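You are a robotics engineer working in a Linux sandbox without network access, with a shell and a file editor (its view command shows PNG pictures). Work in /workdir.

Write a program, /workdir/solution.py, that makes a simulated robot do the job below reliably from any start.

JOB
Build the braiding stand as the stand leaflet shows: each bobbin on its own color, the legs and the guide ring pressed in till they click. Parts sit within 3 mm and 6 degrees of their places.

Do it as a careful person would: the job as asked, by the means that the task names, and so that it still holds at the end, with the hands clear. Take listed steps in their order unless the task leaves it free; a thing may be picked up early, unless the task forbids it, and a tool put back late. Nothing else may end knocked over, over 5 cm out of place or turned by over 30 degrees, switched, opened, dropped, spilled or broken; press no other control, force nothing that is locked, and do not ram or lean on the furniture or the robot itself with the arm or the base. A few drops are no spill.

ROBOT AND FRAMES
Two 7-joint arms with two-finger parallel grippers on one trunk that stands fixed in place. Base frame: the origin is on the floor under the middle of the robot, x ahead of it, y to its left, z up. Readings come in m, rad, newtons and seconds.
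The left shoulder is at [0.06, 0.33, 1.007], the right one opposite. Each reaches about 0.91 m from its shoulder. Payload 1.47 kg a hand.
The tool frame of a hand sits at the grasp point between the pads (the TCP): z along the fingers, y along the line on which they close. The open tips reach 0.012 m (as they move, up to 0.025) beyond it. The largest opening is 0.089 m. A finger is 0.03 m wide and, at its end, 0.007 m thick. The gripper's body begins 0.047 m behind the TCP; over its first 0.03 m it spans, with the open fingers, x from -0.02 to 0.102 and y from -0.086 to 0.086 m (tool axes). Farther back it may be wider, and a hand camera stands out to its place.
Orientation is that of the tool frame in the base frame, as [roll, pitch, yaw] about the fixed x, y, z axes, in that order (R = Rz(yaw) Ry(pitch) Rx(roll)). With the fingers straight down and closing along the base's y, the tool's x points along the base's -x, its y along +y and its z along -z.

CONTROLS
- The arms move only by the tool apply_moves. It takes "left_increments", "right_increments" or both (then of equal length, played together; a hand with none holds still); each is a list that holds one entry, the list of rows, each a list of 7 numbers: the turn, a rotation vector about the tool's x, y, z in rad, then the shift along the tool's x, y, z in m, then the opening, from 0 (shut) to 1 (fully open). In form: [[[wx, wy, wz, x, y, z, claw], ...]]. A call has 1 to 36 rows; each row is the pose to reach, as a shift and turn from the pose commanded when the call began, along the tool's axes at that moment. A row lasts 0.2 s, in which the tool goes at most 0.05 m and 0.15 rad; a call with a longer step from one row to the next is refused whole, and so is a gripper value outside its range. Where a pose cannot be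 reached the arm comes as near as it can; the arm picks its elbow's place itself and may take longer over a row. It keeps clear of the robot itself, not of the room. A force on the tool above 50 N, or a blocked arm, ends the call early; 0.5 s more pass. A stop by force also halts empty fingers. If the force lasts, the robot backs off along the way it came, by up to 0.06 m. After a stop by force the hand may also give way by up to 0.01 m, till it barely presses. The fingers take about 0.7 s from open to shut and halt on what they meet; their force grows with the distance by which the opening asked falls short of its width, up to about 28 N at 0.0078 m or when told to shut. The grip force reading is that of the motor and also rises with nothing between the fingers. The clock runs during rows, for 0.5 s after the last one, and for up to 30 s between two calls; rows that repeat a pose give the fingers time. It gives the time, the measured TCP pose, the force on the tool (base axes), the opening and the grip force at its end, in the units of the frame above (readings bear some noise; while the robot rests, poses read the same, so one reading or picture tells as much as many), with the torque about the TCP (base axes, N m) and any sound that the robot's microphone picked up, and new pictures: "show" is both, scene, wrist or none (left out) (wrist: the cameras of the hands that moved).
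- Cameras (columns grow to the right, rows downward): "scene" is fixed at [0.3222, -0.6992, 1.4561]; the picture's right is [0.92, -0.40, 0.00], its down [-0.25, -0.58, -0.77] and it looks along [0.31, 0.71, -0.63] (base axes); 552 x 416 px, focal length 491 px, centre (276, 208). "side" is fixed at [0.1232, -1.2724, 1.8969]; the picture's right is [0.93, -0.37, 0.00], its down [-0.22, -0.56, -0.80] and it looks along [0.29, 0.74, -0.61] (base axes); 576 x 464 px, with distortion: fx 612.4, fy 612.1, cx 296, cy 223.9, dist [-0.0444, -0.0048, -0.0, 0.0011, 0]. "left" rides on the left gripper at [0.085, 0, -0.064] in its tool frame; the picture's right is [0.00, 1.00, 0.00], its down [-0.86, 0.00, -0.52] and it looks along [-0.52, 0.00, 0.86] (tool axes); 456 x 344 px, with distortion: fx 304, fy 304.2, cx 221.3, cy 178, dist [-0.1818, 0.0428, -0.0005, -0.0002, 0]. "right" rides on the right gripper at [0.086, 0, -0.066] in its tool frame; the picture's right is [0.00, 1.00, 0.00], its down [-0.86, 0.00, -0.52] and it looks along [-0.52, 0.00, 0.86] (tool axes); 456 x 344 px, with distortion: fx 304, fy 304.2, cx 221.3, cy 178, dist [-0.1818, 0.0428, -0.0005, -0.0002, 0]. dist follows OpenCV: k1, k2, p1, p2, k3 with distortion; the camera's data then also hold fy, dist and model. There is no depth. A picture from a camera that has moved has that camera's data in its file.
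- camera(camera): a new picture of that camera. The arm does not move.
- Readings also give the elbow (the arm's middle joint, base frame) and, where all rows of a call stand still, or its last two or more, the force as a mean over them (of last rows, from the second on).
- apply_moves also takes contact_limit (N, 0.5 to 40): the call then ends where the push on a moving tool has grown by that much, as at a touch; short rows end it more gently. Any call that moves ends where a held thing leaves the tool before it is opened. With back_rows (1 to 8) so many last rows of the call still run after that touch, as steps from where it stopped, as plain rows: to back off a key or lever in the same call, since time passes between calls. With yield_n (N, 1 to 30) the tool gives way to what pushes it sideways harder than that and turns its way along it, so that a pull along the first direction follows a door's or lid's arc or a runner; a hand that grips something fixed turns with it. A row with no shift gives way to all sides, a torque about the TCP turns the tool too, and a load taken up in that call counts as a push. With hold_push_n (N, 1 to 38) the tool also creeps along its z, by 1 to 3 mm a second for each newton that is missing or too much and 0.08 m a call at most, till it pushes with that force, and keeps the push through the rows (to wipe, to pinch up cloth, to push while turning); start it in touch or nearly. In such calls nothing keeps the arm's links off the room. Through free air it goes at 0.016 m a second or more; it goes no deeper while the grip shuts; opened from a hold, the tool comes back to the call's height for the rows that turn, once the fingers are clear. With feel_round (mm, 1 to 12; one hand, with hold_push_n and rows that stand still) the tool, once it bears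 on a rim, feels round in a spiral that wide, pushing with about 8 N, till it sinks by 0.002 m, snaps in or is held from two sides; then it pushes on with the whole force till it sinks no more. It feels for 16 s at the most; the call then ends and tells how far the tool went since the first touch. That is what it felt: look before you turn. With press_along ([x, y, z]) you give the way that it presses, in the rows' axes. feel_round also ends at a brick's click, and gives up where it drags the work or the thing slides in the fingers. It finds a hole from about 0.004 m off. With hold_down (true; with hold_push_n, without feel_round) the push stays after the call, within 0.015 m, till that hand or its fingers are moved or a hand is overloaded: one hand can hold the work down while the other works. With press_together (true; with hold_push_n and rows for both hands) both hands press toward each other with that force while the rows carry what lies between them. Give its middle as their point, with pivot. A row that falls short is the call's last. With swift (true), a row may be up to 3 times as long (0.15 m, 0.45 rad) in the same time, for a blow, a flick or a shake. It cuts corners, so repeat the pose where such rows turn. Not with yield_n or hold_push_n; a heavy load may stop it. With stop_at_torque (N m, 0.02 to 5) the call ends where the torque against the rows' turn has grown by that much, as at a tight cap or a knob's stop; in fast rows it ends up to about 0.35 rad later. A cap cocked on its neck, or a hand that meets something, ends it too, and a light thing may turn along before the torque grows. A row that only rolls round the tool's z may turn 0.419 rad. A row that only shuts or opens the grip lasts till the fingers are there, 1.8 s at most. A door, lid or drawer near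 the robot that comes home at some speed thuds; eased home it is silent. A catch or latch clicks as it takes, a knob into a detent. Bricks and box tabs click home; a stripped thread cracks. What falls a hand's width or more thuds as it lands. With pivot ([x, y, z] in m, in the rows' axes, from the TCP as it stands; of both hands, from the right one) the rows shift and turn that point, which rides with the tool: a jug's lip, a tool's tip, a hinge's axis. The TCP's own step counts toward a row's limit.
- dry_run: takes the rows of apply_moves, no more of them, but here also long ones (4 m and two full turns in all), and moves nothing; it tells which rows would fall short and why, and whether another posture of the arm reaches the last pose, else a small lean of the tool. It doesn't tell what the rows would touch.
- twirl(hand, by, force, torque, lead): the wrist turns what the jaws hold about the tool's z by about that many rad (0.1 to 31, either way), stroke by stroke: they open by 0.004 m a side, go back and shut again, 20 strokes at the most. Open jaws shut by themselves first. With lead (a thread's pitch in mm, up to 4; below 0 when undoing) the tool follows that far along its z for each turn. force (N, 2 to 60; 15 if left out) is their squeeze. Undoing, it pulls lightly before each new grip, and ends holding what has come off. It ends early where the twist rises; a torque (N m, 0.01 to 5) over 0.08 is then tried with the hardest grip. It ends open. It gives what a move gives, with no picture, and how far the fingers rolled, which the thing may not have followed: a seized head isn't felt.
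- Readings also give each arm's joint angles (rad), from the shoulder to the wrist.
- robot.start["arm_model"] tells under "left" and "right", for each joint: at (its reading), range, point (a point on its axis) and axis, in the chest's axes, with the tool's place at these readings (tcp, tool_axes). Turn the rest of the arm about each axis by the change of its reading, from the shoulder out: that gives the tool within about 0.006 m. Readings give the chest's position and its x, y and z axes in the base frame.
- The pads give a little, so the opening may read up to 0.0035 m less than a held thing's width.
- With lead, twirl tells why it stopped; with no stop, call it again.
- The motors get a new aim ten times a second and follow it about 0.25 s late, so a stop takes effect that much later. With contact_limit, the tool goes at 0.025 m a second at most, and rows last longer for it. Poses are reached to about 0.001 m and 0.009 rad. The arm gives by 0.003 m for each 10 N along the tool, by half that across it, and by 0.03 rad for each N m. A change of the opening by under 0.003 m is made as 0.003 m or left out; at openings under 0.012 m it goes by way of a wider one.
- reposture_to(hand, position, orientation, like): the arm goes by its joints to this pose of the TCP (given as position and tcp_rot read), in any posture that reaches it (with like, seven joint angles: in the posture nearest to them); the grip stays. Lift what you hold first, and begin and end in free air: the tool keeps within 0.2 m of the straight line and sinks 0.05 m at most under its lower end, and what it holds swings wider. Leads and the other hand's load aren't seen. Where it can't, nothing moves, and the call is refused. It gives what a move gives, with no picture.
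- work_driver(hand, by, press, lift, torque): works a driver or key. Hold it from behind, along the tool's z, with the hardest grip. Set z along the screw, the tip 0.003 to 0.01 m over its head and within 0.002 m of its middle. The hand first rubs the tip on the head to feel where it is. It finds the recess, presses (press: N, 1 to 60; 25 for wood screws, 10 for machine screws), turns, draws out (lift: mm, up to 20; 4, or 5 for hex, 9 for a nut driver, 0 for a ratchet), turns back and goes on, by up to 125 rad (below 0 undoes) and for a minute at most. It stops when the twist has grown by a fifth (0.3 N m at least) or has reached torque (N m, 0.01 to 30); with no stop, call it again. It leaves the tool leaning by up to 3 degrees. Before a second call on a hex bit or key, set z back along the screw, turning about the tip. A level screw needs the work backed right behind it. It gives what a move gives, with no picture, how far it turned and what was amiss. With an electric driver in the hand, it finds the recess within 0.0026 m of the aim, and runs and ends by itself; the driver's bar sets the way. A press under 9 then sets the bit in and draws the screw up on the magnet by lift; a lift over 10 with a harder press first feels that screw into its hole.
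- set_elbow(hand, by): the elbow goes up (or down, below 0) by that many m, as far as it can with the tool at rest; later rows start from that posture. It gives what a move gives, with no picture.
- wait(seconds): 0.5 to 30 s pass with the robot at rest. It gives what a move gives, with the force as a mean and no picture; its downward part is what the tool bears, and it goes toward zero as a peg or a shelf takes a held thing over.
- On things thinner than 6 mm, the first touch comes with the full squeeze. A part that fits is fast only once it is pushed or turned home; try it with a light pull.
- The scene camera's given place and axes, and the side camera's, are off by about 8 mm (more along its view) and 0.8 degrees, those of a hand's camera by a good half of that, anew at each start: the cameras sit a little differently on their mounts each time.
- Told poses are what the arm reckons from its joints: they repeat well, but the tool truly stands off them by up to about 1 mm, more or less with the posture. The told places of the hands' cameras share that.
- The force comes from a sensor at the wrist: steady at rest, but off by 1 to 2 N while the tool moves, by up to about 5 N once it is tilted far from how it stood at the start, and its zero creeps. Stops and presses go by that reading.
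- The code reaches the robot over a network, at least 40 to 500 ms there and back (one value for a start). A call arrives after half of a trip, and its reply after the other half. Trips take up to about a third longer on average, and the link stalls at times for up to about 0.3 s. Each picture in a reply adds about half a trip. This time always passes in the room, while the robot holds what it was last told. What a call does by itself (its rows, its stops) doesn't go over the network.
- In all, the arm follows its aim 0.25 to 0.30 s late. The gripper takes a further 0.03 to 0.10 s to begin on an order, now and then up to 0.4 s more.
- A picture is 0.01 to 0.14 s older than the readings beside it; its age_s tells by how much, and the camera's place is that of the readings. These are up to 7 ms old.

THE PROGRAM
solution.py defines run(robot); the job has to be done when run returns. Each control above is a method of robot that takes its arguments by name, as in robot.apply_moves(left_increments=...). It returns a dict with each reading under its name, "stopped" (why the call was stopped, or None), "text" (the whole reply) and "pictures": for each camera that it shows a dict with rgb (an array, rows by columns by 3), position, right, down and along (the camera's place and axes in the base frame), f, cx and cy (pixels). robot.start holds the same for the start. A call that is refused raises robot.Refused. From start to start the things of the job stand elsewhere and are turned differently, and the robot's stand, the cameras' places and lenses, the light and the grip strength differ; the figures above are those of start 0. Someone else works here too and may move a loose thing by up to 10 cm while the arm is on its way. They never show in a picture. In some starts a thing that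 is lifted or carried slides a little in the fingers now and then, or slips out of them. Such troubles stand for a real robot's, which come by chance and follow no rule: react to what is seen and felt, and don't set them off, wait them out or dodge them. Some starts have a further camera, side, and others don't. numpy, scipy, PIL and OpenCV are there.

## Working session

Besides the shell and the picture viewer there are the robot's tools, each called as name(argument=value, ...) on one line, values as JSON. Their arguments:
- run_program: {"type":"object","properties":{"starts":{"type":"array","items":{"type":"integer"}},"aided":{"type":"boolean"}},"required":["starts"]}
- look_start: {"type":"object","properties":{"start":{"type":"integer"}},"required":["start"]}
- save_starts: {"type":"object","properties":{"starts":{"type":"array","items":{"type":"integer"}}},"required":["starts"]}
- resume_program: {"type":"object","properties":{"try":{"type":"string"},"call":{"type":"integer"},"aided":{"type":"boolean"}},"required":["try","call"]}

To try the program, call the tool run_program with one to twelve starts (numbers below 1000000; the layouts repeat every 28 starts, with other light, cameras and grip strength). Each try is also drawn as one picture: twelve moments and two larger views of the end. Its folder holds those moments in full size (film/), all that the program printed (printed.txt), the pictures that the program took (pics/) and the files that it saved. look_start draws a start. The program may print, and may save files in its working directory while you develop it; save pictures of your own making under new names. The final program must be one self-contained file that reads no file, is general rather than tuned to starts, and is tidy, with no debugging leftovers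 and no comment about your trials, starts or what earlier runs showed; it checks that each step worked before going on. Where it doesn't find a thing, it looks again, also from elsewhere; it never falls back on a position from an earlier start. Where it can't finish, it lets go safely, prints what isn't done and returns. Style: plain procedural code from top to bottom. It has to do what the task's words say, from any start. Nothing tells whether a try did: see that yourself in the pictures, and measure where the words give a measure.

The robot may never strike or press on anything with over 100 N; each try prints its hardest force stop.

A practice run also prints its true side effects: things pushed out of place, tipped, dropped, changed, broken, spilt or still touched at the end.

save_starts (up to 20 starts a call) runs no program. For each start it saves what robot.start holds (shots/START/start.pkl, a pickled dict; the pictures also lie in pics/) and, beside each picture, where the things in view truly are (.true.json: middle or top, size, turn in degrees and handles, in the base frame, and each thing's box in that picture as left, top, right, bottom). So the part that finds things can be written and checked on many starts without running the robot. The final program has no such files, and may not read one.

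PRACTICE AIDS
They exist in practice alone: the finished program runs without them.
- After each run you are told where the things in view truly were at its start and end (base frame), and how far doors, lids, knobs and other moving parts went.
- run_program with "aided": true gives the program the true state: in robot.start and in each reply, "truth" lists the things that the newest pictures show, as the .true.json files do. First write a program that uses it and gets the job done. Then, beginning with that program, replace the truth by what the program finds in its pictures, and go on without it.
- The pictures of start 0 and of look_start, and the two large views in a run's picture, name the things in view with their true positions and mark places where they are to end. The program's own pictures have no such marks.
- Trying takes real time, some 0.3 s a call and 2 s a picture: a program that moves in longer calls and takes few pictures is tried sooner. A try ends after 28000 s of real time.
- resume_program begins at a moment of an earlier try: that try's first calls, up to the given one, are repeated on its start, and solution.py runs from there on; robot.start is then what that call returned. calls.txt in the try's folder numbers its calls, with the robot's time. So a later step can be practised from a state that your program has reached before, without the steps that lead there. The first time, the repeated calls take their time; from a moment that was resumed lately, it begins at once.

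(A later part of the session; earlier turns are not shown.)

```bash
cd /workdir && cat src/p6.py
```

```text
# ---------------------------------------------------------------- planning

def spins():
    """Turns about a part's axis, in steps of 5 degrees."""
    return np.array([pose(turn=angle * UP) for angle in np.radians(np.arange(0, 360, 5))])


def standoff(job, hand, tools):
    """The poses from which the hand comes to these, and to which it draws back."""
    return within_reach(job, hand, tools @ pose((0, 0, -STANDOFF)), 0.003)


def grasps_for(name, width, side, height):
    """The ways to pinch a point of a part, as poses of the tool in the part's frame, and how poor a hold each gives."""
    part, tip, tools, costs = PARTS[name], tip_reach(width), [], []
    line = [(0, 0, z) for radius, low, high, _ in part['stack'] if 2 * radius > width - 0.003
            for z in np.arange(low + 0.0005, high, 0.001)]
    leans = np.radians(np.arange(-90, 91, 10) if part['flips'] else np.arange(-170, 181, 10))
    ways = (itertools.product(np.radians([0, -4, 4, -8, 8]), [0], (side, -side)) if side else
            itertools.product(leans, (-0.007, 0, 0.007), [0]))
    solids, balls = part_solids(name, np.eye(4)), hand_balls(width + 0.003)
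    for (lean, shift, side), depth in itertools.product(ways, (0.001, 0.003, 0.0045, 0.008, 0.012, 0.0155)):
        tool = pose((0, side, height)) @ hand_pose(0, lean) @ pose((shift, 0, depth - tip))
        across, _, along = moved(inverse(tool), line).T
        covered = ((np.abs(across) < 0.0125) & (along < tip - 0.002) & (along > tip - 0.035)).sum()
        clear = side or (distance_to(solids, moved(tool, balls[:, :3])) > balls[:, 3]).all()
        if covered > 3 and clear and (lean or not shift):
            tools.append(tool)
            costs.append(6 / covered + 25 * abs(shift) + depth + 50 * abs(side * lean) + 1.5 * (width < 0.01))
    return np.array(tools), np.array(costs)


def grips_of(name, for_seat):
    """Widths, each with its grasps and their costs. Only to set a part down will other grips than its first do."""
    grips = [(grip[0], *grasps_for(name, *grip)) for grip in PARTS[name]['grips'][:1 if for_seat else None]]
    if not for_seat and PARTS[name]['flips'] and name != 'top':
        width, depths = height_of(name), np.array([0.005, 0, -0.004])
        on_faces = [pose(turn=(np.pi / 2, 0, 0)) @ pose((0, 0, depth - tip_reach(width))) for depth in depths]
        grips.append((width, np.array(on_faces), 0.6 - 40 * depths))
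    return grips


def pose_costs(job, hand, tools, name, frame, width, rise):
    """What speaks against each pose for taking or leaving a part that is at frame; inf rules a pose out.

    The open hand comes and goes along its fingers; closed to the width, it rises or sinks by rise.
    """
    shape, tools = tools.shape[:-2], tools.reshape(-1, 4, 4)
    raised, back = shifted(tools, rise * UP), standoff(job, hand, tools)
    halfway = (tools + back) / 2
    tilt, across = np.arccos(np.clip(-tools[:, 2, 2], -1, 1)), np.abs(tools[:, 1, 3] - job['shoulder'][hand][1])
    spare = np.min([reach_left(job, hand, poses) for poses in (tools, raised)], 0)
    joints = np.abs(posture_for(job, hand, np.array([tools, back])))
    (fold, roll, _, turn), bend = joints.max(0).T[3:], joints.min(0)[:, 5]
    costs = (tilt ** 2 + 0.02 * turn ** 2 + 0.5 * (turn / 2.6) ** 6 + 0.7 * np.exp(-spare / 0.015)
             + 0.7 * expit((0.35 - bend) / 0.05) + 3 * expit((across - 0.54) / 0.02))
    costs[(tilt > 1.1) | (spare < 0.002) | (fold > 2.9) | (roll > 2) | (bend < 0.25) | (turn > 2.8)] = np.inf
    solids = obstacles(job, hand, [name])
    upright = solids[len(FIXTURES):]
    own = [] if name == 'top' else part_solids(name, frame)
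    for poses, opening, things, scale in (
            (tools, width, solids, 0.0015), (tools, width + ROOM, solids, 0.0015), (tools, width + ROOM, upright, 0.003),
            (halfway, width + ROOM, solids + own, 0.003), (back, width + ROOM, solids + own, 0.005),
            (raised, width, solids, 0.005)):
        live = np.flatnonzero(np.isfinite(costs))
        free = gaps(job, hand, poses[live], hand_balls(opening), things).min(1)
        costs[live] += np.where(free < 0.001, np.inf, np.exp(-np.maximum(free, 0) / scale))
    return costs.reshape(shape)


def leaving_costs(job, hand, name, target, tools, width):
    """What speaks against leaving a part at a target with each of these poses of the tool in the part's frame."""
    part = PARTS[name]
    rests = {300 * slack: shifted(target, (part.get('proud', 0) + slack) * UP) for slack in (0, part.get('slack', 0))}
    return np.min([pose_costs(job, hand, rest @ tools, name, rest, width, part['entry'] + HOVER) + cost
                   for cost, rest in rests.items()], 0)


def plan(job, hand, name, targets=None):
    """The best way for a hand to bring a part to its seat, or else to one of some targets, each with its own cost.

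    Gives the way's cost, the width to close on, the part's pose and the tool's as it is taken, and the part's pose
    as it is left.
    """
    step, best = 18 if name == 'top' and not targets else 1, (np.inf, None, None, None, None)
    for width, grasps, hold in grips_of(name, not targets):
        tools, ends = spins()[:, None] @ grasps, [job['parts'][name]] + [job['parts'][name] @ FLIP] * PARTS[name]['flips']
        takings = []
        for frame in ends:
            wrist_turns = 3 - np.einsum('...ij,ij', (frame @ tools)[..., :3, :3], job['aim'][hand][:3, :3])
            takings.append(pose_costs(job, hand, frame @ tools, name, frame, width, 0.03) + 0.04 * wrist_turns + hold)
            for failed in [tool for user, tool in job['failed'] if user == hand]:
                takings[-1] += 0.5 + 1.5 * np.exp(-(((frame @ tools - failed) * (3, 3, 3, 70)) ** 2).sum((-1, -2)))
        usable = np.isfinite(takings).any((0, 1))
        if not usable.any():
            continue
        tools, takings = tools[:, usable], np.array(takings)[..., usable]
        for target, cost in targets or [(seat_of(job, name), 0)]:
            if cost + takings.min() < best[0]:
                places = leaving_costs(job, hand, name, target, tools, width).reshape(-1, step, usable.sum())
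                costs = cost + takings + np.tile(places.min(0), (len(places), 1))
                end, spin, grasp = np.unravel_index(costs.argmin(), costs.shape)
                turn = places[:, spin % step, grasp].argmin() * step + spin % step - spin
                best = min(best, (costs.min(), width, ends[end], ends[end] @ tools[spin, grasp], target @ spins()[turn]),
                           key=lambda way: way[0])
    return best


def seat_of(job, name):
    return job['stand'] @ pose(SEATS[name])


def is_seated(job, name):
    frame = job['parts'][name]
    upright = is_upright(frame) or PARTS[name]['flips'] and is_upright(frame @ FLIP)
    return upright and norm((frame - seat_of(job, name))[:3, 3]) < 0.006


def free_patches(job, name, wanted):
    """Places on the board, well apart, with room for a part and the fingers, near both hands and off the wanted part."""
    size, count = max(radius_of(name), height_of(name) / 2), 8 if name == 'top' else 4 if name in LEGS else 2
    grid = np.mgrid[-1:1:28j, -1:1:56j].reshape(2, -1).T * (BOARD_HALF - 0.03) + BOARD_MIDDLE
    points = moved(job['stand'], np.c_[grid, np.full(len(grid), BOARD_Z + 0.01)])
    others = [solid for other, frame in job['parts'].items() if other != name for solid in part_solids(other, frame)]
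    room = distance_to(fixture_solids(job['stand'])[1:] + others, points) - size
    far = np.max([norm(points - job['shoulder'][hand]) for hand in HANDS], 0)
    in_the_way = (norm(points - job['parts'][wanted][:3, 3]) < NEIGHBOURHOOD + 0.03) & (name != wanted)
    costs, patches = far + np.exp(-room / 0.015) + 100 * in_the_way, []
    while len(patches) < count and (not patches or costs.min() < 1.4):
        patches.append(points[costs.argmin()])
        costs[norm(points - patches[-1]) < 0.4 / count] = np.inf
    return patches


def resting_pose(job, name, frame, place):
    """A part's pose where, turned like frame, it rests at a place."""
    frame = shifted(frame, -frame[:3, 3])
    return shifted(frame, (*place[:2], resting_heights(name, frame, place[None], job['stand'])[0]))


def rests_for(job, name, wanted):
    """The poses in which a part may be set down to be grasped anew, each with the cost of going on from there.

    It stands upright, leans so little that it rights itself, or lies on its side.
    """
    def onward(frame):
        later = {**job, 'failed': [], 'parts': {**job['parts'], name: frame}}
        return 2 + min(10, *(plan(later, hand, name)[0] for hand in HANDS))

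    rests = []
    for place in free_patches(job, name, wanted) + [*moved(job['stand'], [TOP_PLACE])] * (name == 'top'):
        standing = None if name in LEGS else onward(resting_pose(job, name, np.eye(4), place))
        for tilt, cost in PARTS[name]['rests'].items():
            for heading in np.arange(8 if tilt else 1) * np.pi / 4:
                frame = resting_pose(job, name, pose(turn=heading * UP) @ pose(turn=(0, tilt, 0)), place)
                rests.append((frame, cost + (onward(frame) if name in LEGS else standing)))
    return sorted(rests, key=lambda rest: rest[1])


def choose(job, wanted):
    """The next move toward building a part in: the part to take, the hand, and the rests to set it down on.

    The rests are None where the wanted part can go straight to its seat. Where it cannot be grasped at all,
    its nearest neighbour is cleared away.
    """
    away = {name: norm((frame - job['parts'][wanted])[:3, 3]) for name, frame in job['parts'].items()
            if name == wanted or name not in job['done'] + ['top']}
    options = [(plan(job, hand, wanted)[0], wanted, hand, None) for hand in HANDS]
    for name in sorted((name for name in away if away[name] < NEIGHBOURHOOD), key=away.get):
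        if min(option[0] for option in options) > 5:
            rests = rests_for(job, name, wanted)
            options += [(plan(job, hand, name, rests)[0], name, hand, rests) for hand in HANDS]
        cost, *choice = min(options, key=lambda option: option[0])
        if cost < np.inf:
            return choice
    raise Setback('no grasp was found')
```

```bash
cd /workdir && cat src/p4.py src/p5.py
```

```text
# ---------------------------------------------------------------- the arm

def wrist_of(job, hand, tools):
    """The middle of the wrist; its last joints are offset from the tool's axis toward the shoulder."""
    axis = tools[..., :3, 2]
    flange = tools[..., :3, 3] - HAND[2] * axis
    return flange - HAND[0] * unit(np.cross(np.cross(axis, job['shoulder'][hand] - flange), axis))


def reach_left(job, hand, tools):
    return REACH - norm(wrist_of(job, hand, tools) - job['shoulder'][hand])


def within_reach(job, hand, tools, spare=0.0):
    """The poses drawn level toward the shoulder, as far as the arm needs."""
    for _ in range(3):
        back = unit((job['shoulder'][hand] - wrist_of(job, hand, tools)) * (1, 1, 0))
        tools = shifted(tools, back * np.maximum(spare - reach_left(job, hand, tools), 0)[..., None])
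    return tools


def tool_at(job, hand, joints):
    """The tool's pose at these joint angles, which count as the right arm's do."""
    frame = pose(job['shoulder'][hand])
    for k, angle in enumerate(joints):
        link = {3: UPPER_ARM, 4: FOREARM, 6: HAND}.get(k, (0, 0, 0))
        frame = frame @ pose(link, (0, angle, 0) if k % 2 else (0, 0, angle))
    return frame @ pose(turn=np.pi * UP)


def link_lean(link, other, span):
    """The angle between a link's axis and the line from shoulder to wrist, where that is span long."""
    cosine = (norm(link) ** 2 + span ** 2 - norm(other) ** 2) / (2 * norm(link) * span)
    return np.arccos(np.clip(cosine, -1, 1)) + abs(np.arctan2(link[0], link[2]))


def posture_for(job, hand, tools):
    """The joint angles for these poses, with the elbow straight above the line from shoulder to wrist."""
    axis, wrist = tools[..., :3, 2], wrist_of(job, hand, tools)
    for _ in range(4):
        arm = wrist - job['shoulder'][hand]
        outward, slope = unit(arm * (1, 1, 0)), np.arccos(unit(arm)[..., 2])
        forearm = slope + link_lean(FOREARM, UPPER_ARM, norm(arm))
        along = outward * np.sin(forearm)[..., None] + UP * np.cos(forearm)[..., None]
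        wrist = tools[..., :3, 3] - HAND[2] * axis + HAND[0] * unit(np.cross(np.cross(axis, along), axis))
    upper_arm, side = slope - link_lean(UPPER_ARM, FOREARM, norm(arm)), np.cross(UP, outward)
    turn = np.stack([np.cross(side, along), side, along], -2) @ tools[..., :3, :3]
    return np.stack([np.arctan2(arm[..., 1], arm[..., 0]), upper_arm, 0 * slope, forearm - upper_arm,
                     np.arctan2(turn[..., 1, 2], turn[..., 0, 2]), np.arccos(np.clip(turn[..., 2, 2], -1, 1)),
                     np.arctan2(-turn[..., 2, 1], turn[..., 2, 0])], -1)


# ---------------------------------------------------------------- moving

def measured(job, hand):
    reading = job['reading']
    frame = pose(reading[hand + '_position'])
    frame[:3, :3] = Rotation.from_euler('xyz', reading[hand + '_tcp_rot']).as_matrix()
    return frame


def opening_of(job, hand):
    return job['reading'][hand + '_opening']


def joints_of(job, hand):
    return job['signs'][hand] * job['reading'][hand + '_joint angles']


def force_on(job, hand):
    reading = job['reading']
    return np.array(reading.get(hand + '_mean force', reading[hand + '_contact_force']), float)


def rows_for(job, hand, poses):
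    steps = [inverse(job['aim'][hand]) @ frame for frame in poses]
    claw = float(np.clip(job['claw'][hand] / FULL_OPENING, 0, 1))
    return {hand + '_increments': [[[*turn_of(step).tolist(), *step[:3, 3].tolist(), claw] for step in steps]]}


def send(job, hand, poses, loaded=False, **options):
    """Plays poses as rows and keeps track of the commanded pose. Gives the reason for a stop, or None."""
    reading = job['reading'] = job['robot'].apply_moves(**rows_for(job, hand, poses), **options)
    job['clicked'] |= any(word in str(reading.get('heard')) for word in ('snap', 'click'))
    lag = inverse(poses[-1]) @ measured(job, hand)
    if reading['stopped'] or (not loaded and (norm(lag[:3, 3]) > 0.0025 or norm(turn_of(lag)) > 0.015)):
        job['aim'][hand] = measured(job, hand)
    else:
        share = 0.0 if loaded else 0.25
        job['aim'][hand] = poses[-1] @ pose(share * lag[:3, 3], share * turn_of(lag))
    return reading['stopped']


def obstacles(job, hand, without=()):
    """All that the hand must keep clear of. The leaflet's slope and the wall lie beyond the board and all parts."""
    stand = job['stand']
    places = moved(inverse(stand), [frame[:3, 3] for frame in job['parts'].values()] + [stand[:3, 3]])
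    foot, wall = np.maximum(places.max(0)[:2] + (0.028, 0.016), (0.155, WALL_Y))
    other = parking_pose(HANDS[hand == 'left'])[:3, 3]
    solids = fixture_solids(stand) + [
        cylinder(pose(other), 0.11, -0.4, 0.5),
        box(stand @ pose((0.25, 0, TABLE_Z - 0.1)), (0.5, 1, 0.1)),
        box(stand @ pose((0, wall + 0.1, 0)), (1, 0.1, 1)),
        box(stand @ pose((foot, 0, TABLE_Z), (0, 0.52, 0)) @ pose((0.1, 0, 0.12)), (0.1, 1, 0.22))]
    return solids + [cylinder(frame, radius_of(name), -height_of(name) / 2, height_of(name) / 2)
                     for name, frame in job['parts'].items() if name not in without]


def held_balls(name, grasp):
    """Balls that cover a held part, in the tool's frame; grasp is the part's pose in that frame."""
    radius, half = radius_of(name), height_of(name) / 2
    size = min(radius, half)
    rim = circle(0, 0, 0, radius - size)[::2, :2] if radius > size else np.zeros((1, 2))
    points = [(x, y, z) for x, y in rim for z in np.linspace(size - half, half - size, int(half / size + 0.9))]
    return np.c_[moved(grasp, points), np.full(len(points), size)]


def gaps(job, hand, tools, balls, solids):
    """For each pose, the free space around each ball and around the wrist."""
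    points = np.concatenate([moved(tools, balls[:, :3]), wrist_of(job, hand, tools)[..., None, :]], -2)
    return distance_to(solids, points) - np.append(balls[:, 3], 0.075)


def between(start, end, pace=0.04):
    """Poses on the straight way from one pose to another."""
    way = inverse(start) @ end
    count = int(max(norm(way[:3, 3]) / pace, norm(turn_of(way)) / 0.14)) + 1
    return [start @ pose(share * way[:3, 3], share * turn_of(way)) for share in np.arange(1, count + 1) / count]


def move(job, hand, end):
    """Goes straight to a pose through free air."""
    for _ in range(5):
        poses = between(job['aim'][hand], end)
        stop = send(job, hand, poses[:20])
        if stop and (job['held'] or 'left the tool' not in stop):  # fingertips that pressed on a part count as holding it
            raise Setback(stop)
        lag = inverse(end) @ measured(job, hand)
        if norm(lag[:3, 3]) < 0.003 and norm(turn_of(lag)) < 0.02:
            return
    raise Setback('the %s arm fell short of a pose' % hand)


def reposture(job, hand, tool, joints):
    """Goes by the joints to a pose, in the posture nearest to those angles. Tells whether the arm could."""
    try:
        job['reading'] = job['robot'].reposture_to(
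            hand=hand, position=tool[:3, 3].tolist(), like=(job['signs'][hand] * joints).tolist(),
            orientation=Rotation.from_matrix(tool[:3, :3]).as_euler('xyz').tolist())
    except job['robot'].Refused:
        return False
    job['aim'][hand] = measured(job, hand)
    if job['reading']['stopped']:
        raise Setback(job['reading']['stopped'])
    return True


def swing(job, hand, end):
    """Turns all joints evenly to a pose, which keeps the elbow up and the wrist off its limits."""
    first, last = joints_of(job, hand), posture_for(job, hand, end)
    count = int(np.abs((last - first) / (1, 1.3, 1, 1.3, 1.3, 1, 2.5)).max()) + 1
    done, stride, whole = 0, 4, 4 * count
    while done < whole:
        joints = first + (last - first) * (done + stride) / whole
        tool = end if done + stride == whole else tool_at(job, hand, joints)
        if not reposture(job, hand, tool, joints):
            if stride > 1:
                stride //= 2
                continue
            move(job, hand, tool)
        done += stride


def route_cost(job, hand, corners, balls, solids):
    """What speaks against rising from the first corner to the second, swinging to the third and sinking to the last."""
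    postures = posture_for(job, hand, corners)
    first, last = postures[1] + joints_of(job, hand) - postures[0], postures[2]
    swung = [tool_at(job, hand, joints) for joints in np.linspace(first, last, int(norm(last - first) / 0.06) + 2)]
    straight = [corners[0], *between(*corners[:2], 0.012), corners[2], *between(*corners[2:], 0.012)]
    close, wide = (gaps(job, hand, np.array(poses), balls, solids).min(1) for poses in (straight, swung))
    if close.min() < min(0.004, close[0] - 0.002, close[-1] - 0.002) or wide.min() < 0.008:
        return np.inf
    return np.exp(-close / 0.006).sum() + np.exp((0.014 - wide) / 0.006).sum()


def travel(job, hand, goal):
    """Goes up, across and down to a pose, no higher than it takes to stay well clear of everything."""
    start, (name, grasp) = job['aim'][hand], job['held'] or (None, None)
    way = inverse(start) @ goal
    if norm(way[:3, 3]) > 0.012 or norm(turn_of(way)) > 0.1:
        balls = hand_balls(opening_of(job, hand))
        balls = np.vstack([balls, held_balls(name, grasp)]) if name else balls
        solids, least, best = obstacles(job, hand, [name]), np.inf, None
        for inward, lift, spare in itertools.product((0, 0.04), np.arange(0, 0.27, 0.03), (0.002, 0.04, 0.09)):
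            height, cost = max(start[2, 3], goal[2, 3]) + lift, 25 * inward + 12 * lift + 5 * spare
            above = [shifted(end, (height - end[2, 3]) * UP + inward * unit((job['stand'] - end)[:3, 3] * (1, 1, 0)))
                     for end in (start, goal)]
            above = [within_reach(job, hand, corner, spare) for corner in above]
            if cost < least:
                cost += route_cost(job, hand, np.array([start, *above, goal]), balls, solids)
            if cost < least:
                least, best = cost, above
        if best is None:
            raise Setback('no free way for the %s hand' % hand)
        if norm((best[0] - start)[:3, 3]) > 0.004:
            move(job, hand, best[0])
        swing(job, hand, best[1])
    move(job, hand, goal)


def set_fingers(job, hand, opening):
    job['claw'][hand] = opening
    send(job, hand, [job['aim'][hand]], loaded=True)


def photograph(job, hand):
    view = make_view(job['robot'].camera(camera=hand)['pictures'][hand])
    view.update(camera=view['told'] @ job['mount'][hand], board=job['board'][hand],
                fingers=finger_solids(measured(job, hand), opening_of(job, hand)))
    return view


# ---------------------------------------------------------------- looking around

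def parking_pose(hand):
    return shifted(hand_pose(0, 0.2), (0.38, 0.31 if hand == 'left' else -0.38, 1.09))


def unfold(job):
    """Takes the arms into the resting posture: elbow up, wrist in the middle of its range."""
    waiting = list(HANDS)
    for hand in HANDS * 2:
        if hand in waiting and reposture(job, hand, parking_pose(hand), posture_for(job, hand, parking_pose(hand))):
            waiting.remove(hand)
    for hand in waiting:
        swing(job, hand, parking_pose(hand))


def gaze(job, hand, target, heading, tilt, distance):
    """The tool's pose with which its camera looks at a point from that far, or the nearest in reach."""
    tool = hand_pose(heading, tilt)
    lens = np.array([0.085, 0, -0.064]) + distance * np.array([-0.516, 0, 0.857])
    return within_reach(job, hand, shifted(tool, target - tool[:3, :3] @ lens), 0.01)


def set_stand(job, stand):
    """Takes a better estimate of the stand's frame; all that was placed against the former one goes along."""
    change = stand @ inverse(job['stand'])
    job['parts'] = {name: change @ frame for name, frame in job['parts'].items()}
    for view in job['views']:
        view['camera'] = change @ view['camera']
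    job['stand'] = job['stands'][job['hand']] = stand


def use_hand(job, hand):
    """Parks the other hand, so that this one has the table to itself, and takes up this hand's reckoning."""
    if hand != job['hand']:
        travel(job, job['hand'], parking_pose(job['hand']))
        job['hand'] = hand
        set_stand(job, job['stands'][hand])


def find_base(job):
    """A first estimate of the stand's frame, from the start's pictures or else from a sweep over the table."""
    pictures = job['robot'].start['pictures']
    views = [make_view(pictures[camera]) for camera in HANDS if camera in pictures]
    sweep = [(hand, x, side * y) for x, y in ((0.62, 0.0), (0.6, 0.25), (0.8, 0.1), (0.45, 0.1))
             for hand, side in zip(HANDS, (1, -1))]
    while True:
        for view in views:
            stand = spot_base(view)
            if stand is not None:
                return stand
        if not sweep:
            raise Setback('the base was not found')
        hand, x, y = sweep.pop(0)
        swing(job, hand, gaze(job, hand, np.array([x, y, 0.76]), 0, 0.5, 0.42))
        views = [photograph(job, hand)]
        swing(job, hand, parking_pose(hand))


def survey_poses(job, hand):
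    """Views that together cover this hand's half of the table; the last three circle the base.

    Once a part has been searched for in vain, further ones take in the table's outskirts.
    """
    side = 1 if hand == 'left' else -1
    away = job['stand'][:3, 3] - job['shoulder'][hand]
    outward = np.arctan2(away[1], away[0])
    views = [(-0.09, 0.31, 0, 0.42, 0.40), (-0.04, 0.29, side * 1.4, 0.15, 0.34), (0.07, 0.27, 0, 0.62, 0.38),
             (-0.10, 0.08, 0, 0.42, 0.37),
             (0, 0, outward + side * 1.1, 0.25, 0.29), (0.04, 0, outward, 0.55, 0.31),
             (0, 0, outward - side * 0.9, 0.25, 0.29)]
    if job['searches']:
        tilt = 0.2 * job['searches']
        views = [(-0.12, 0.52, side * 1.4, tilt + 0.2, 0.36), (0.08, 0.52, side * 0.7, tilt + 0.4, 0.38),
                 (0.17, 0.3, side * 0.3, tilt + 0.5, 0.36), (0.17, 0.1, 0, tilt + 0.5, 0.38),
                 (-0.14, 0.15, -side * 1.2, tilt - 0.2, 0.3)] + views
    return [gaze(job, hand, job['stand'][:3, 3] + (x, side * y, -0.015), *rest) for x, y, *rest in views]


def survey(job, hand):
    use_hand(job, hand)
    views = []
    for tool in survey_poses(job, hand):
        try:
            travel(job, hand, tool)
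        except Setback as setback:
            print('a view was left out:', setback)
        views.append(photograph(job, hand))
    return views


def calibrate(job, hand, views):
    """Finds how this hand's camera sits on its mount, and where the base is, from views all round the base."""
    spotted = [(view, spot_base(view)) for view in views]
    spotted = [(view, stand) for view, stand in spotted if stand is not None]
    if len(spotted) < 2:
        raise Setback('the %s camera did not see the base often enough' % hand)
    stand = pose(np.median([stand[:3, 3] for _, stand in spotted], 0), turn_of(spotted[0][1])[2] * UP)

    def in_camera(change, view):
        return inverse(view['told'] @ pose(change[:3], change[3:6])) @ stand @ pose(change[6:9], change[9] * UP)

    spread = [0.004] * 3 + [0.008] * 3 + [0.01] * 3 + [0.02]
    change, shares = align('base', [view for view, _ in spotted], in_camera, spread, [], (12, 8, 5, 3, 2, 2))
    if np.median(shares) < 0.5:
        raise Setback('the %s camera could not be calibrated' % hand)
    job['mount'][hand] = pose(change[:3], change[3:6])
    for view in views:
        view['camera'] = view['told'] @ job['mount'][hand]
    return stand @ pose(change[6:9], change[9] * UP)


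def blockers_of(job, without=()):
    """What may hide a part from a camera: the base, the rack and the other parts."""
    return fixture_solids(job['stand'])[1:3] + [solid for name, frame in job['parts'].items() if name not in without
                                                for solid in part_solids(name, frame)]


def refit_stand(job, views, blockers, spread):
    """Corrects the stand's frame by the spots and sockets in view. Tells whether they matched."""
    stand, shares = fit('base', job['stand'], views, (spread, spread, spread / 3, 0, 0, 3 * spread), blockers)
    if max(shares) > 0.45:
        set_stand(job, stand)
    return max(shares) > 0.45


def take_stock(job):
    """Looks the table over with both hands and finds every part that is not yet built in."""
    job['views'] = []
    for hand in sorted(HANDS, key=lambda hand: hand != job['hand']):
        views = survey(job, hand)
        if not job['board'][hand] or not refit_stand(job, views[-3:], blockers_of(job)[2:], 0.005):
            set_stand(job, calibrate(job, hand, views))
        job['board'][hand].update(colour=board_colour(views, job['stand']), height=job['stand'][2, 3] + BOARD_Z)
        job['views'] += views
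    for name in [name for name in job['parts'] if name not in job['done']]:
        frame, blockers, merit = job['parts'][name], blockers_of(job, [name]), 0.0
        views = views_of(frame[:3, 3], job['views'], blockers)
        if views and (is_seated(job, name) or name in LEGS + ['top'] and is_upright(frame)):
            merit, job['parts'][name] = judge(name, frame, views, blockers, STANDING)
        elif views and name in LEGS:
            merit, job['parts'][name] = judge_again(name, frame, views, blockers)
        if merit < (LEAST_MERIT if is_seated(job, name) else GOOD_MERIT):
            del job['parts'][name]
    missing = [name for name in SEATS if name not in job['parts']]
    job['parts'].update(find_parts(missing, job['views'], job['stand'], job['parts']))


def new_job(robot):
    """The state of the work: what the robot was last told, what it knows of the table, and what is done."""
    job = {'robot': robot, 'reading': robot.start, 'hand': 'left', 'held': None, 'way out': None, 'clicked': False,
           'searches': 0, 'parts': {}, 'views': [], 'done': [], 'doubts': [], 'trying': [], 'failed': [],
           'aim': {}, 'claw': {}, 'mount': {}, 'board': {}, 'shoulder': {}, 'signs': {}}
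    for hand in HANDS:
        model = robot.start['arm_model'][hand]
        job['aim'][hand], job['claw'][hand] = measured(job, hand), FULL_OPENING
        job['mount'][hand], job['board'][hand] = np.eye(4), {}
        job['shoulder'][hand] = np.add(robot.start['chest position'], model['point'][0])
        job['signs'][hand] = np.resize([np.sign(model['axis'][0][2]), 1], 7)
    return job


def get_ready(job):
    """Brings the arms into their working posture and finds the base; the rack and the rails go with it."""
    unfold(job)
    job['stand'] = find_base(job)
    job['stands'] = {hand: job['stand'] for hand in HANDS}
    job['parts'] = {name: job['stand'] @ pose(place) for name, place in zip(LEGS + ['top'], RACK_PLACES + [TOP_PLACE])}
```

```bash
cd /workdir && cat src/p3.py
```

```text
# ---------------------------------------------------------------- finding parts

def best_of(results):
    """The result whose first entry, its merit, is highest."""
    return max(results, key=lambda result: result[0])


def visible(view, points, blockers):
    eye = view['camera'][:3, 3]
    return (in_picture(view, project(view, points)) & ~hidden(view['fingers'], points, eye, 0.003)
            & ~hidden(blockers, points, eye))


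def board_colour(views, stand):
    """The colour in which a camera sees the lit board."""
    grid = np.mgrid[-1:1:24j, -1:1:48j].reshape(2, -1).T * BOARD_HALF * 0.95 + BOARD_MIDDLE
    points = moved(stand, np.c_[grid, np.full(len(grid), BOARD_Z)])
    points = points[ground_height(stand, points) < points[:, 2] + 0.002]
    colours = np.vstack([sample(view['image'], project(view, points)[None])[0][visible(view, points, [])]
                         for view in views])
    low, high = np.percentile(colours[:, 2], (55, 90))
    return np.median(colours[(colours[:, 2] >= low) & (colours[:, 2] <= high)], 0)


def likeness(view, material):
    """For each pixel, from 0 to 1, how much it looks like a material. Colours are taken against the board's."""
    if material not in view:
        red, green, blue = np.moveaxis(np.log(view['image'] / view['board']['colour'] + 0.06), -1, 0)
        chroma, hue = np.hypot(red - green, blue - green), np.degrees(np.arctan2(blue - green, red - green))
        if material == 'black':
            size = int(0.06 * view['focal'][0] / (view['camera'][2, 3] - view['board']['height']))
            around = cv2.morphologyEx(green, cv2.MORPH_CLOSE, np.ones((size, size)))
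            fits = expit((0.24 - chroma) / 0.03) * expit((around - green - 0.36) / 0.1)
        else:
            low, high, least = HUES[material]
            fits = expit((hue - low) / 2) * expit((high - hue) / 2) * expit((chroma / least - 1) * 8)
        view[material] = fits.astype(np.float32)
    return view[material]


def silhouette(name, frame, eye):
    """Points of a screen through a part's middle, and which piece the eye sees there: -1 is just beside the part."""
    solids, stack = part_solids(name, frame), PARTS[name]['stack']
    size, pitch = np.hypot(radius_of(name), height_of(name) / 2) + 0.005, max(radius_of(name) / 9, 0.0025)
    way = unit(frame[:3, 3] - eye)
    across = unit(np.cross(way, (0.8, 0.6, 0)))
    grid = np.mgrid[-size:size:pitch, -size:size:pitch].reshape(2, -1).T
    points = frame[:3, 3] + grid @ np.array([across, np.cross(way, across)])
    points = points[hidden(solids, 2 * points - eye, eye, 0.002 + pitch)]
    behind, pieces = 2 * points - eye, np.full(len(points), -1)
    upper_end_shows = bool(way @ frame[:3, 2] < 0)
    for k in range(len(stack))[::1 if upper_end_shows else -1]:
        pieces[hidden([solids[k]], behind, eye)] = k
    for _, _, radius in PARTS[name]['bores'][:1]:
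        mouth = stack[-1][2] if upper_end_shows else stack[0][1]
        keep = ~hidden([cylinder(frame, radius, mouth - 1e-4, mouth + 1e-4)], behind, eye)
        points, pieces = points[keep], pieces[keep]
    return points, pieces


def colour_match(name, frame, shifts, views, blockers):
    """For each shift of a part's pose: how well the colours fill its shape and stop at its outline, up to 1.

    A glossy face may mirror the light, so it counts only where it looks black.
    """
    materials = [piece[3] for piece in PARTS[name]['stack']]
    sums, counts = np.zeros((len(materials) + 1, len(shifts))), np.zeros((len(materials) + 1, 1))
    for view in views:
        points, pieces = silhouette(name, frame, view['camera'][:3, 3])
        seen = visible(view, points + radius_of(name) * unit(view['camera'][:3, 3] - points), blockers)
        if not seen.any():
            continue
        places, pieces = project(view, points[seen] + shifts[:, None]), pieces[seen]
        fits = [sample(likeness(view, material.replace('gloss', 'black')), places) for material in materials]
        for k, fit_of_piece in [*enumerate(fits), (-1, np.max(fits, 0))]:
            sums[k] += fit_of_piece[:, pieces == k].sum(1)
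            counts[k] += (pieces == k).sum()
    inside = np.max([sums[:end].sum(0) / max(counts[:end].sum(), 40) for end in (-1, -1 - ('gloss' in materials))], 0)
    return inside - (0.3 if name == 'ring' else 0.8) * sums[-1] / max(counts[-1, 0], 40)


def direction_match(name, frame, shifts, views, blockers, blur):
    """For each shift of a part's pose: how well the pictures' edges, blurred by that many m, run along its own."""
    total, count = np.zeros(len(shifts)), 0
    for view in views:
        width = max(0.5, round(2 * blur * view['focal'][0] / norm((frame - view['camera'])[:3, 3])) / 2)
        if width not in view:
            down, right = np.gradient(np.log(view['image'] + 12), axis=(0, 1))
            doubled = np.dstack([(right ** 2 - down ** 2).sum(2), (2 * right * down).sum(2)])
            view[width] = cv2.GaussianBlur(doubled / (norm(doubled)[..., None] + 0.004), (0, 0), width)
        points, _, across = shown_edges(view, name, inverse(view['camera']) @ frame, blockers)
        if len(points):
            found = sample(view[width], project(view, moved(frame, points) + shifts[:, None]))
            total += (found * np.c_[across[:, 0] ** 2 - across[:, 1] ** 2, 2 * across.prod(1)]).sum((1, 2))
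            count += len(points)
    return total / max(count, 60)


def resting_heights(name, frame, places, stand):
    """The height of a part's middle where, turned like that, it rests on what lies under each place."""
    skin = np.vstack([circle(0, 0, z, radius * share)[::2, :3] for radius, low, high, _ in PARTS[name]['stack']
                      for z in np.linspace(low, high, 2 + int((high - low) / 0.015)) for share in (1, 0.6)])
    skin = skin @ frame[:3, :3].T
    return (ground_height(stand, places[:, None] + skin) - skin[:, 2]).max(1)


def attitudes(name, uneven):
    """The ways in which a small part is mostly turned at rest: on an end, on its side, or leaning over an edge."""
    long = height_of(name) > 2 * radius_of(name)
    tilts = [np.pi / 2] * long + ([0.27, 0.55] + [1.1] * long) * uneven
    turns = np.linspace(0, 2 * np.pi, 12, endpoint=False)
    frames = [np.eye(4)] + [pose(turn=turn * UP) @ pose(turn=(0, tilt, 0)) for tilt in tilts for turn in turns]
    return frames if PARTS[name]['flips'] else frames + [frame @ FLIP for frame in frames]


def all_attitudes(name):
    """Turns that spread a part's axis evenly over all directions, the finer the larger it is."""
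    step = min(0.28, 0.009 / max(radius_of(name), height_of(name) / 2))
    frames = [pose(turn=turn * UP) @ pose(turn=(0, tilt, 0)) for tilt in np.linspace(0, np.pi / 2, int(1.6 / step) + 2)
              for turn in np.linspace(0, 2 * np.pi, int(2 * np.pi * np.sin(tilt) / step) + 1, endpoint=False)]
    return frames if PARTS[name]['flips'] else frames + [frame @ FLIP for frame in frames]


def spot_solids(stand):
    return [cylinder(stand @ pose((x, y, 0)), SPOT_RADIUS, -0.001, 0) for x, y in SPOTS.values()]


def colour_peaks(name, views, stand, blockers):
    """The places on the table where the views agree on a patch of a part's main colour."""
    stack = PARTS[name]['stack'][:2]
    grid = np.moveaxis(np.mgrid[-0.27:0.33:VOXEL, -0.66:0.66:VOXEL, 0:1], 0, -1)
    points = moved(stand, grid.reshape(-1, 3))
    points[:, 2] = ground_height(stand, points) + min(radius_of(name), height_of(name) / 2)
    coloured = blockers + spot_solids(stand)
    votes, counts, main = np.zeros((3, len(points)))
    for view in views:
        eye, seen, places = view['camera'][:3, 3], visible(view, points, []), project(view, points)[None]
        fits = np.array([sample(likeness(view, piece[3]), places)[0] for piece in stack])
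        lit = np.flatnonzero(seen & (fits.max(0) > 0.05))
        seen[lit] = ~hidden(coloured, 2 * points[lit] - eye, eye, 0.002)
        votes, counts, main = votes + fits.max(0) * seen, counts + seen, np.maximum(main, fits[-1] * seen)
    votes, main = (votes / (counts + 0.7)).reshape(grid.shape[:2]), main.reshape(grid.shape[:2])
    size = np.sqrt(radius_of(name) * max(radius_of(name), height_of(name) / 2)) / VOXEL
    votes = gaussian_filter(votes, 0.6 * size) - gaussian_filter(votes, 2 * size)
    votes *= np.minimum(8 * gaussian_filter(main, size), 1)
    peaks = np.flatnonzero((votes == maximum_filter(votes, int(2 * size) + 1)) & (votes > 0.3 * votes.max() + 0.01))
    return points[peaks[np.argsort(-votes.ravel()[peaks])][:5]]


def colour_volume(name, views, stand, blockers):
    """A grid of points over the table, and at each how well the views agree on a part's colours, from 0 to 1.

    A colour counts less where a known thing behind the point may account for it.
    """
    grid = np.moveaxis(np.mgrid[-0.27:0.33:VOXEL, -0.66:0.66:VOXEL, TABLE_Z + 0.003:0.17:VOXEL], 0, -1)
    grid = moved(stand, grid.reshape(-1, 3)).reshape(grid.shape)
    height = grid[..., 2] - ground_height(stand, grid[:, :, :1])
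    free = (height > 0) & ((height < 0.05) | (norm(grid[..., :2] - stand[:2, 3]) < 0.3))
    free &= grid[..., 0] - stand[0, 3] < 0.23 + 0.57 * height  # before the leaflet
    materials = [piece[3] for piece in PARTS[name]['stack'][:2]]

    def colours(view, points):
        places = np.resize(project(view, points), (len(points) // 1000 + 1, 1000, 2))
        fits = sample(np.maximum(0.6 * likeness(view, materials[0]), likeness(view, materials[-1])), places)
        return (fits * in_picture(view, places)).ravel()[:len(points)]

    free[free] = sum(colours(view, grid[free]) > 0.4 for view in views) >= 2
    free[free] = distance_to(blockers, grid[free]) > 0.002
    points, known = grid[free], [] if name == 'ring' else blockers + spot_solids(stand) + fixture_solids(stand)[3:]
    votes, counts = np.zeros((2, len(points)))
    for view in views:
        eye, seen = view['camera'][:3, 3], visible(view, points, blockers + fixture_solids(stand)[1:3])
        votes[seen] += colours(view, points[seen]) * (1 - 0.4 * hidden(known, 2 * points[seen] - eye, eye, 0.002))
        counts += seen
    volume = np.zeros(free.shape, np.float32)
    volume[free] = (votes / (counts + 0.7)) ** 2
    return grid, volume


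def shape_match(name, frames, cells, volume):
    """For each turn and each cell of the volume: how well the votes fill the part's shape there and stop at it."""
    half = np.array([radius_of(name), radius_of(name), height_of(name) / 2])
    points = np.random.default_rng(0).uniform(-1, 1, (600, 3)) * (half + 0.016)
    gap = distance_to(part_solids(name, np.eye(4)), points)
    points = np.vstack([np.clip(points, -half, half)[gap < 0.002][:40], points[(gap > 0.008) & (gap < 0.016)][:40]])
    weights = np.where(distance_to(part_solids(name, np.eye(4)), points) < 0.004, 1.0, -1.0)
    padded = np.pad(volume, 20)
    strides = np.array(padded.strides) // padded.itemsize
    return np.array([padded.ravel()[((cells + 20) @ strides)[:, None] + np.rint(moved(frame, points) / VOXEL).astype(int)
                                    @ strides] @ weights for frame in frames])


def merit_of(name, frame, views, blockers, share):
    """How well the pictures bear out a pose, up to 1: by its edges' share that was met, their directions and colours."""
    here = name, frame, np.zeros((1, 3)), views, blockers
    return (share + direction_match(*here, 0)[0] + colour_match(*here)[0]) / 3


def judge(name, frame, views, blockers, spread):
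    """Fits a pose to the pictures' edges. Gives its merit, up to 1, and the fitted pose."""
    scale = max(view['focal'][0] / norm((frame - view['camera'])[:3, 3]) for view in views)
    reaches = np.maximum(np.array([0.0025, 0.002, 0.001, 0.0006]) * scale, 1.5).round(1)
    turns = np.arange(18) * np.pi / 36 if name == 'top' else [0]
    fits = [fit(name, frame @ pose(turn=turn * UP), views, spread, blockers, reaches) for turn in turns]
    frame, shares = max(fits, key=lambda result: sum(result[1]))
    return merit_of(name, frame, views, blockers, np.mean(shares)), frame


def views_of(place, views, blockers):
    """The views that show a place, nearest first."""
    showing = [view for view in views if visible(view, place + [[0, 0, 0.012]], blockers)[0]]
    return sorted(showing, key=lambda view: norm(view['camera'][:3, 3] - place))


def search_near(name, place, views, stand, blockers):
    """The best pose for a part that rests near a place, and its merit."""
    views = views_of(place, views, blockers)
    if not views:
        return 0.0, None
    window = max(0.015, 0.35 * height_of(name))
    places = place + np.mgrid[-window:window + 1e-4:0.003, -window:window + 1e-4:0.003, 0:1].reshape(3, -1).T
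    uneven = bool(np.ptp(ground_height(stand, place + circle(0, 0, 0, window + radius_of(name))[:, :3])) > 0.003)
    guesses = []
    for frame in attitudes(name, uneven):
        places[:, 2] = resting_heights(name, frame, places, stand)
        middle = places[len(places) // 2]
        around = name, shifted(frame, middle), places - middle, views[:3], blockers
        scores = colour_match(*around) + 2 * direction_match(*around, 0.0012)
        guesses.append((scores.max(), shifted(frame, places[scores.argmax()])))
    results = []
    for _, frame in guesses[:1] + sorted(guesses[1:], key=lambda guess: -guess[0])[:5]:
        upright = frame[2, 2]
        lean = 0.004 if abs(upright) == 1 else 0.15 if uneven else 0.03
        merit, frame = judge(name, frame, views, blockers, (0.003, 0.003, 0.0015, lean, lean, 0.15))
        if abs(upright) == 1 or abs(frame[2, 2]) < 0.99:
            results.append((merit - 0.02 * (upright < 1) - 0.06 * (upright < -0.5), frame))
    return best_of(results)


def search_tumbled(name, views, stand, blockers):
    """The best merit and pose for a part that may lie anyhow, on other things or leaning against them."""
    grid, volume = colour_volume(name, views, stand, blockers)
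    dense = gaussian_filter(volume, 0.5 * radius_of(name) / VOXEL)
    cells = np.array(np.unravel_index(np.argsort(-dense.ravel())[:6000], dense.shape)).T
    places, frames = grid[tuple(cells.T)], all_attitudes(name)
    scores = shape_match(name, inverse(pose(turn=turn_of(stand))) @ np.array(frames), cells, volume)
    shifts, results = 0.003 * np.mgrid[-2:3, -2:3, -2:3].reshape(3, -1).T, [(0.0, None)]
    for _ in range(6):
        if scores.max() < 1 or max(merit for merit, _ in results) > GOOD_MERIT:
            break
        best, cell = np.unravel_index(scores.argmax(), scores.shape)
        near = distance_to(part_solids(name, shifted(frames[best], places[cell])), places) < 0.012
        showing, guesses = views_of(places[cell], views, blockers) or views, []
        for k in np.argsort(-scores[:, near].max(1))[:30 if name in LEGS + ['top'] else 120]:
            frame = shifted(frames[k], places[near][scores[k, near].argmax()])
            around = name, frame, shifts, showing[:4], blockers
            fits = colour_match(*around) + 2 * direction_match(*around, 0.0015)
            guesses.append((fits.max(), shifted(frame, shifts[fits.argmax()])))
        guesses.sort(key=lambda guess: -guess[0])
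        _, frame = best_of(judge(name, frame, showing, blockers, TUMBLED) for _, frame in guesses[:8])
        results.append(judge_again(name, frame, views, blockers))
        scores[:, near] = 0
    return best_of(results)


def judge_again(name, frame, views, blockers):
    """Refits a part that lies anyhow, and tells which of its ends is which. Gives the merit and the pose."""
    views = views_of(frame[:3, 3], views, blockers) or views
    ends = [frame] + [frame @ FLIP] * (not PARTS[name]['flips'])
    slides = (0, -0.006, 0.006, -0.012, 0.012) if name in LEGS else [0]
    return best_of(judge(name, end @ pose(slide * UP), views, blockers, TUMBLED) for end in ends for slide in slides)


def polish(name, frame, views, blockers):
    """Refits a leaning part from poses all round the given one, since its parallel edges may mislead a single fit."""
    place = frame[:3, 3]
    starts = [pose(place + shift * way, 0.15 * np.cross(UP, way)) @ shifted(frame, -place)
              for way in circle(0, 0, 0, 1)[::15, :3] for shift in (0, 0.004, -0.004)]
    views = views_of(place, views, blockers) or views
    return best_of(judge(name, start, views, blockers, TUMBLED) for start in [frame] + starts)[1]


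def find_parts(names, views, stand, known):
    """Searches the whole table for these parts; the best matches claim their places first.

    Where a part does not clearly rest in a usual way, it is also searched for in every attitude.
    """
    found = {}

    def blockers():
        return [solid for name, frame in {**known, **found}.items() for solid in part_solids(name, frame)]

    def claim(matches, needed):
        for merit, frame, name in sorted(matches, key=lambda match: -match[0]):
            if merit > needed and name not in found and distance_to(blockers(), frame[:3, 3]) > 0.002:
                found[name] = frame

    resting = [(*search_near(name, place, views, stand, blockers()), name) for name in names
               if name not in LEGS + ['top'] for place in colour_peaks(name, views, stand, blockers())]
    claim(resting, GOOD_MERIT)
    for name in [name for name in names if name not in found]:
        tumbled = *search_tumbled(name, views, stand, blockers()), name
        claim([tumbled] + [(merit + 0.04, frame, name) for merit, frame, other in resting if other == name], LEAST_MERIT)
    return found
```

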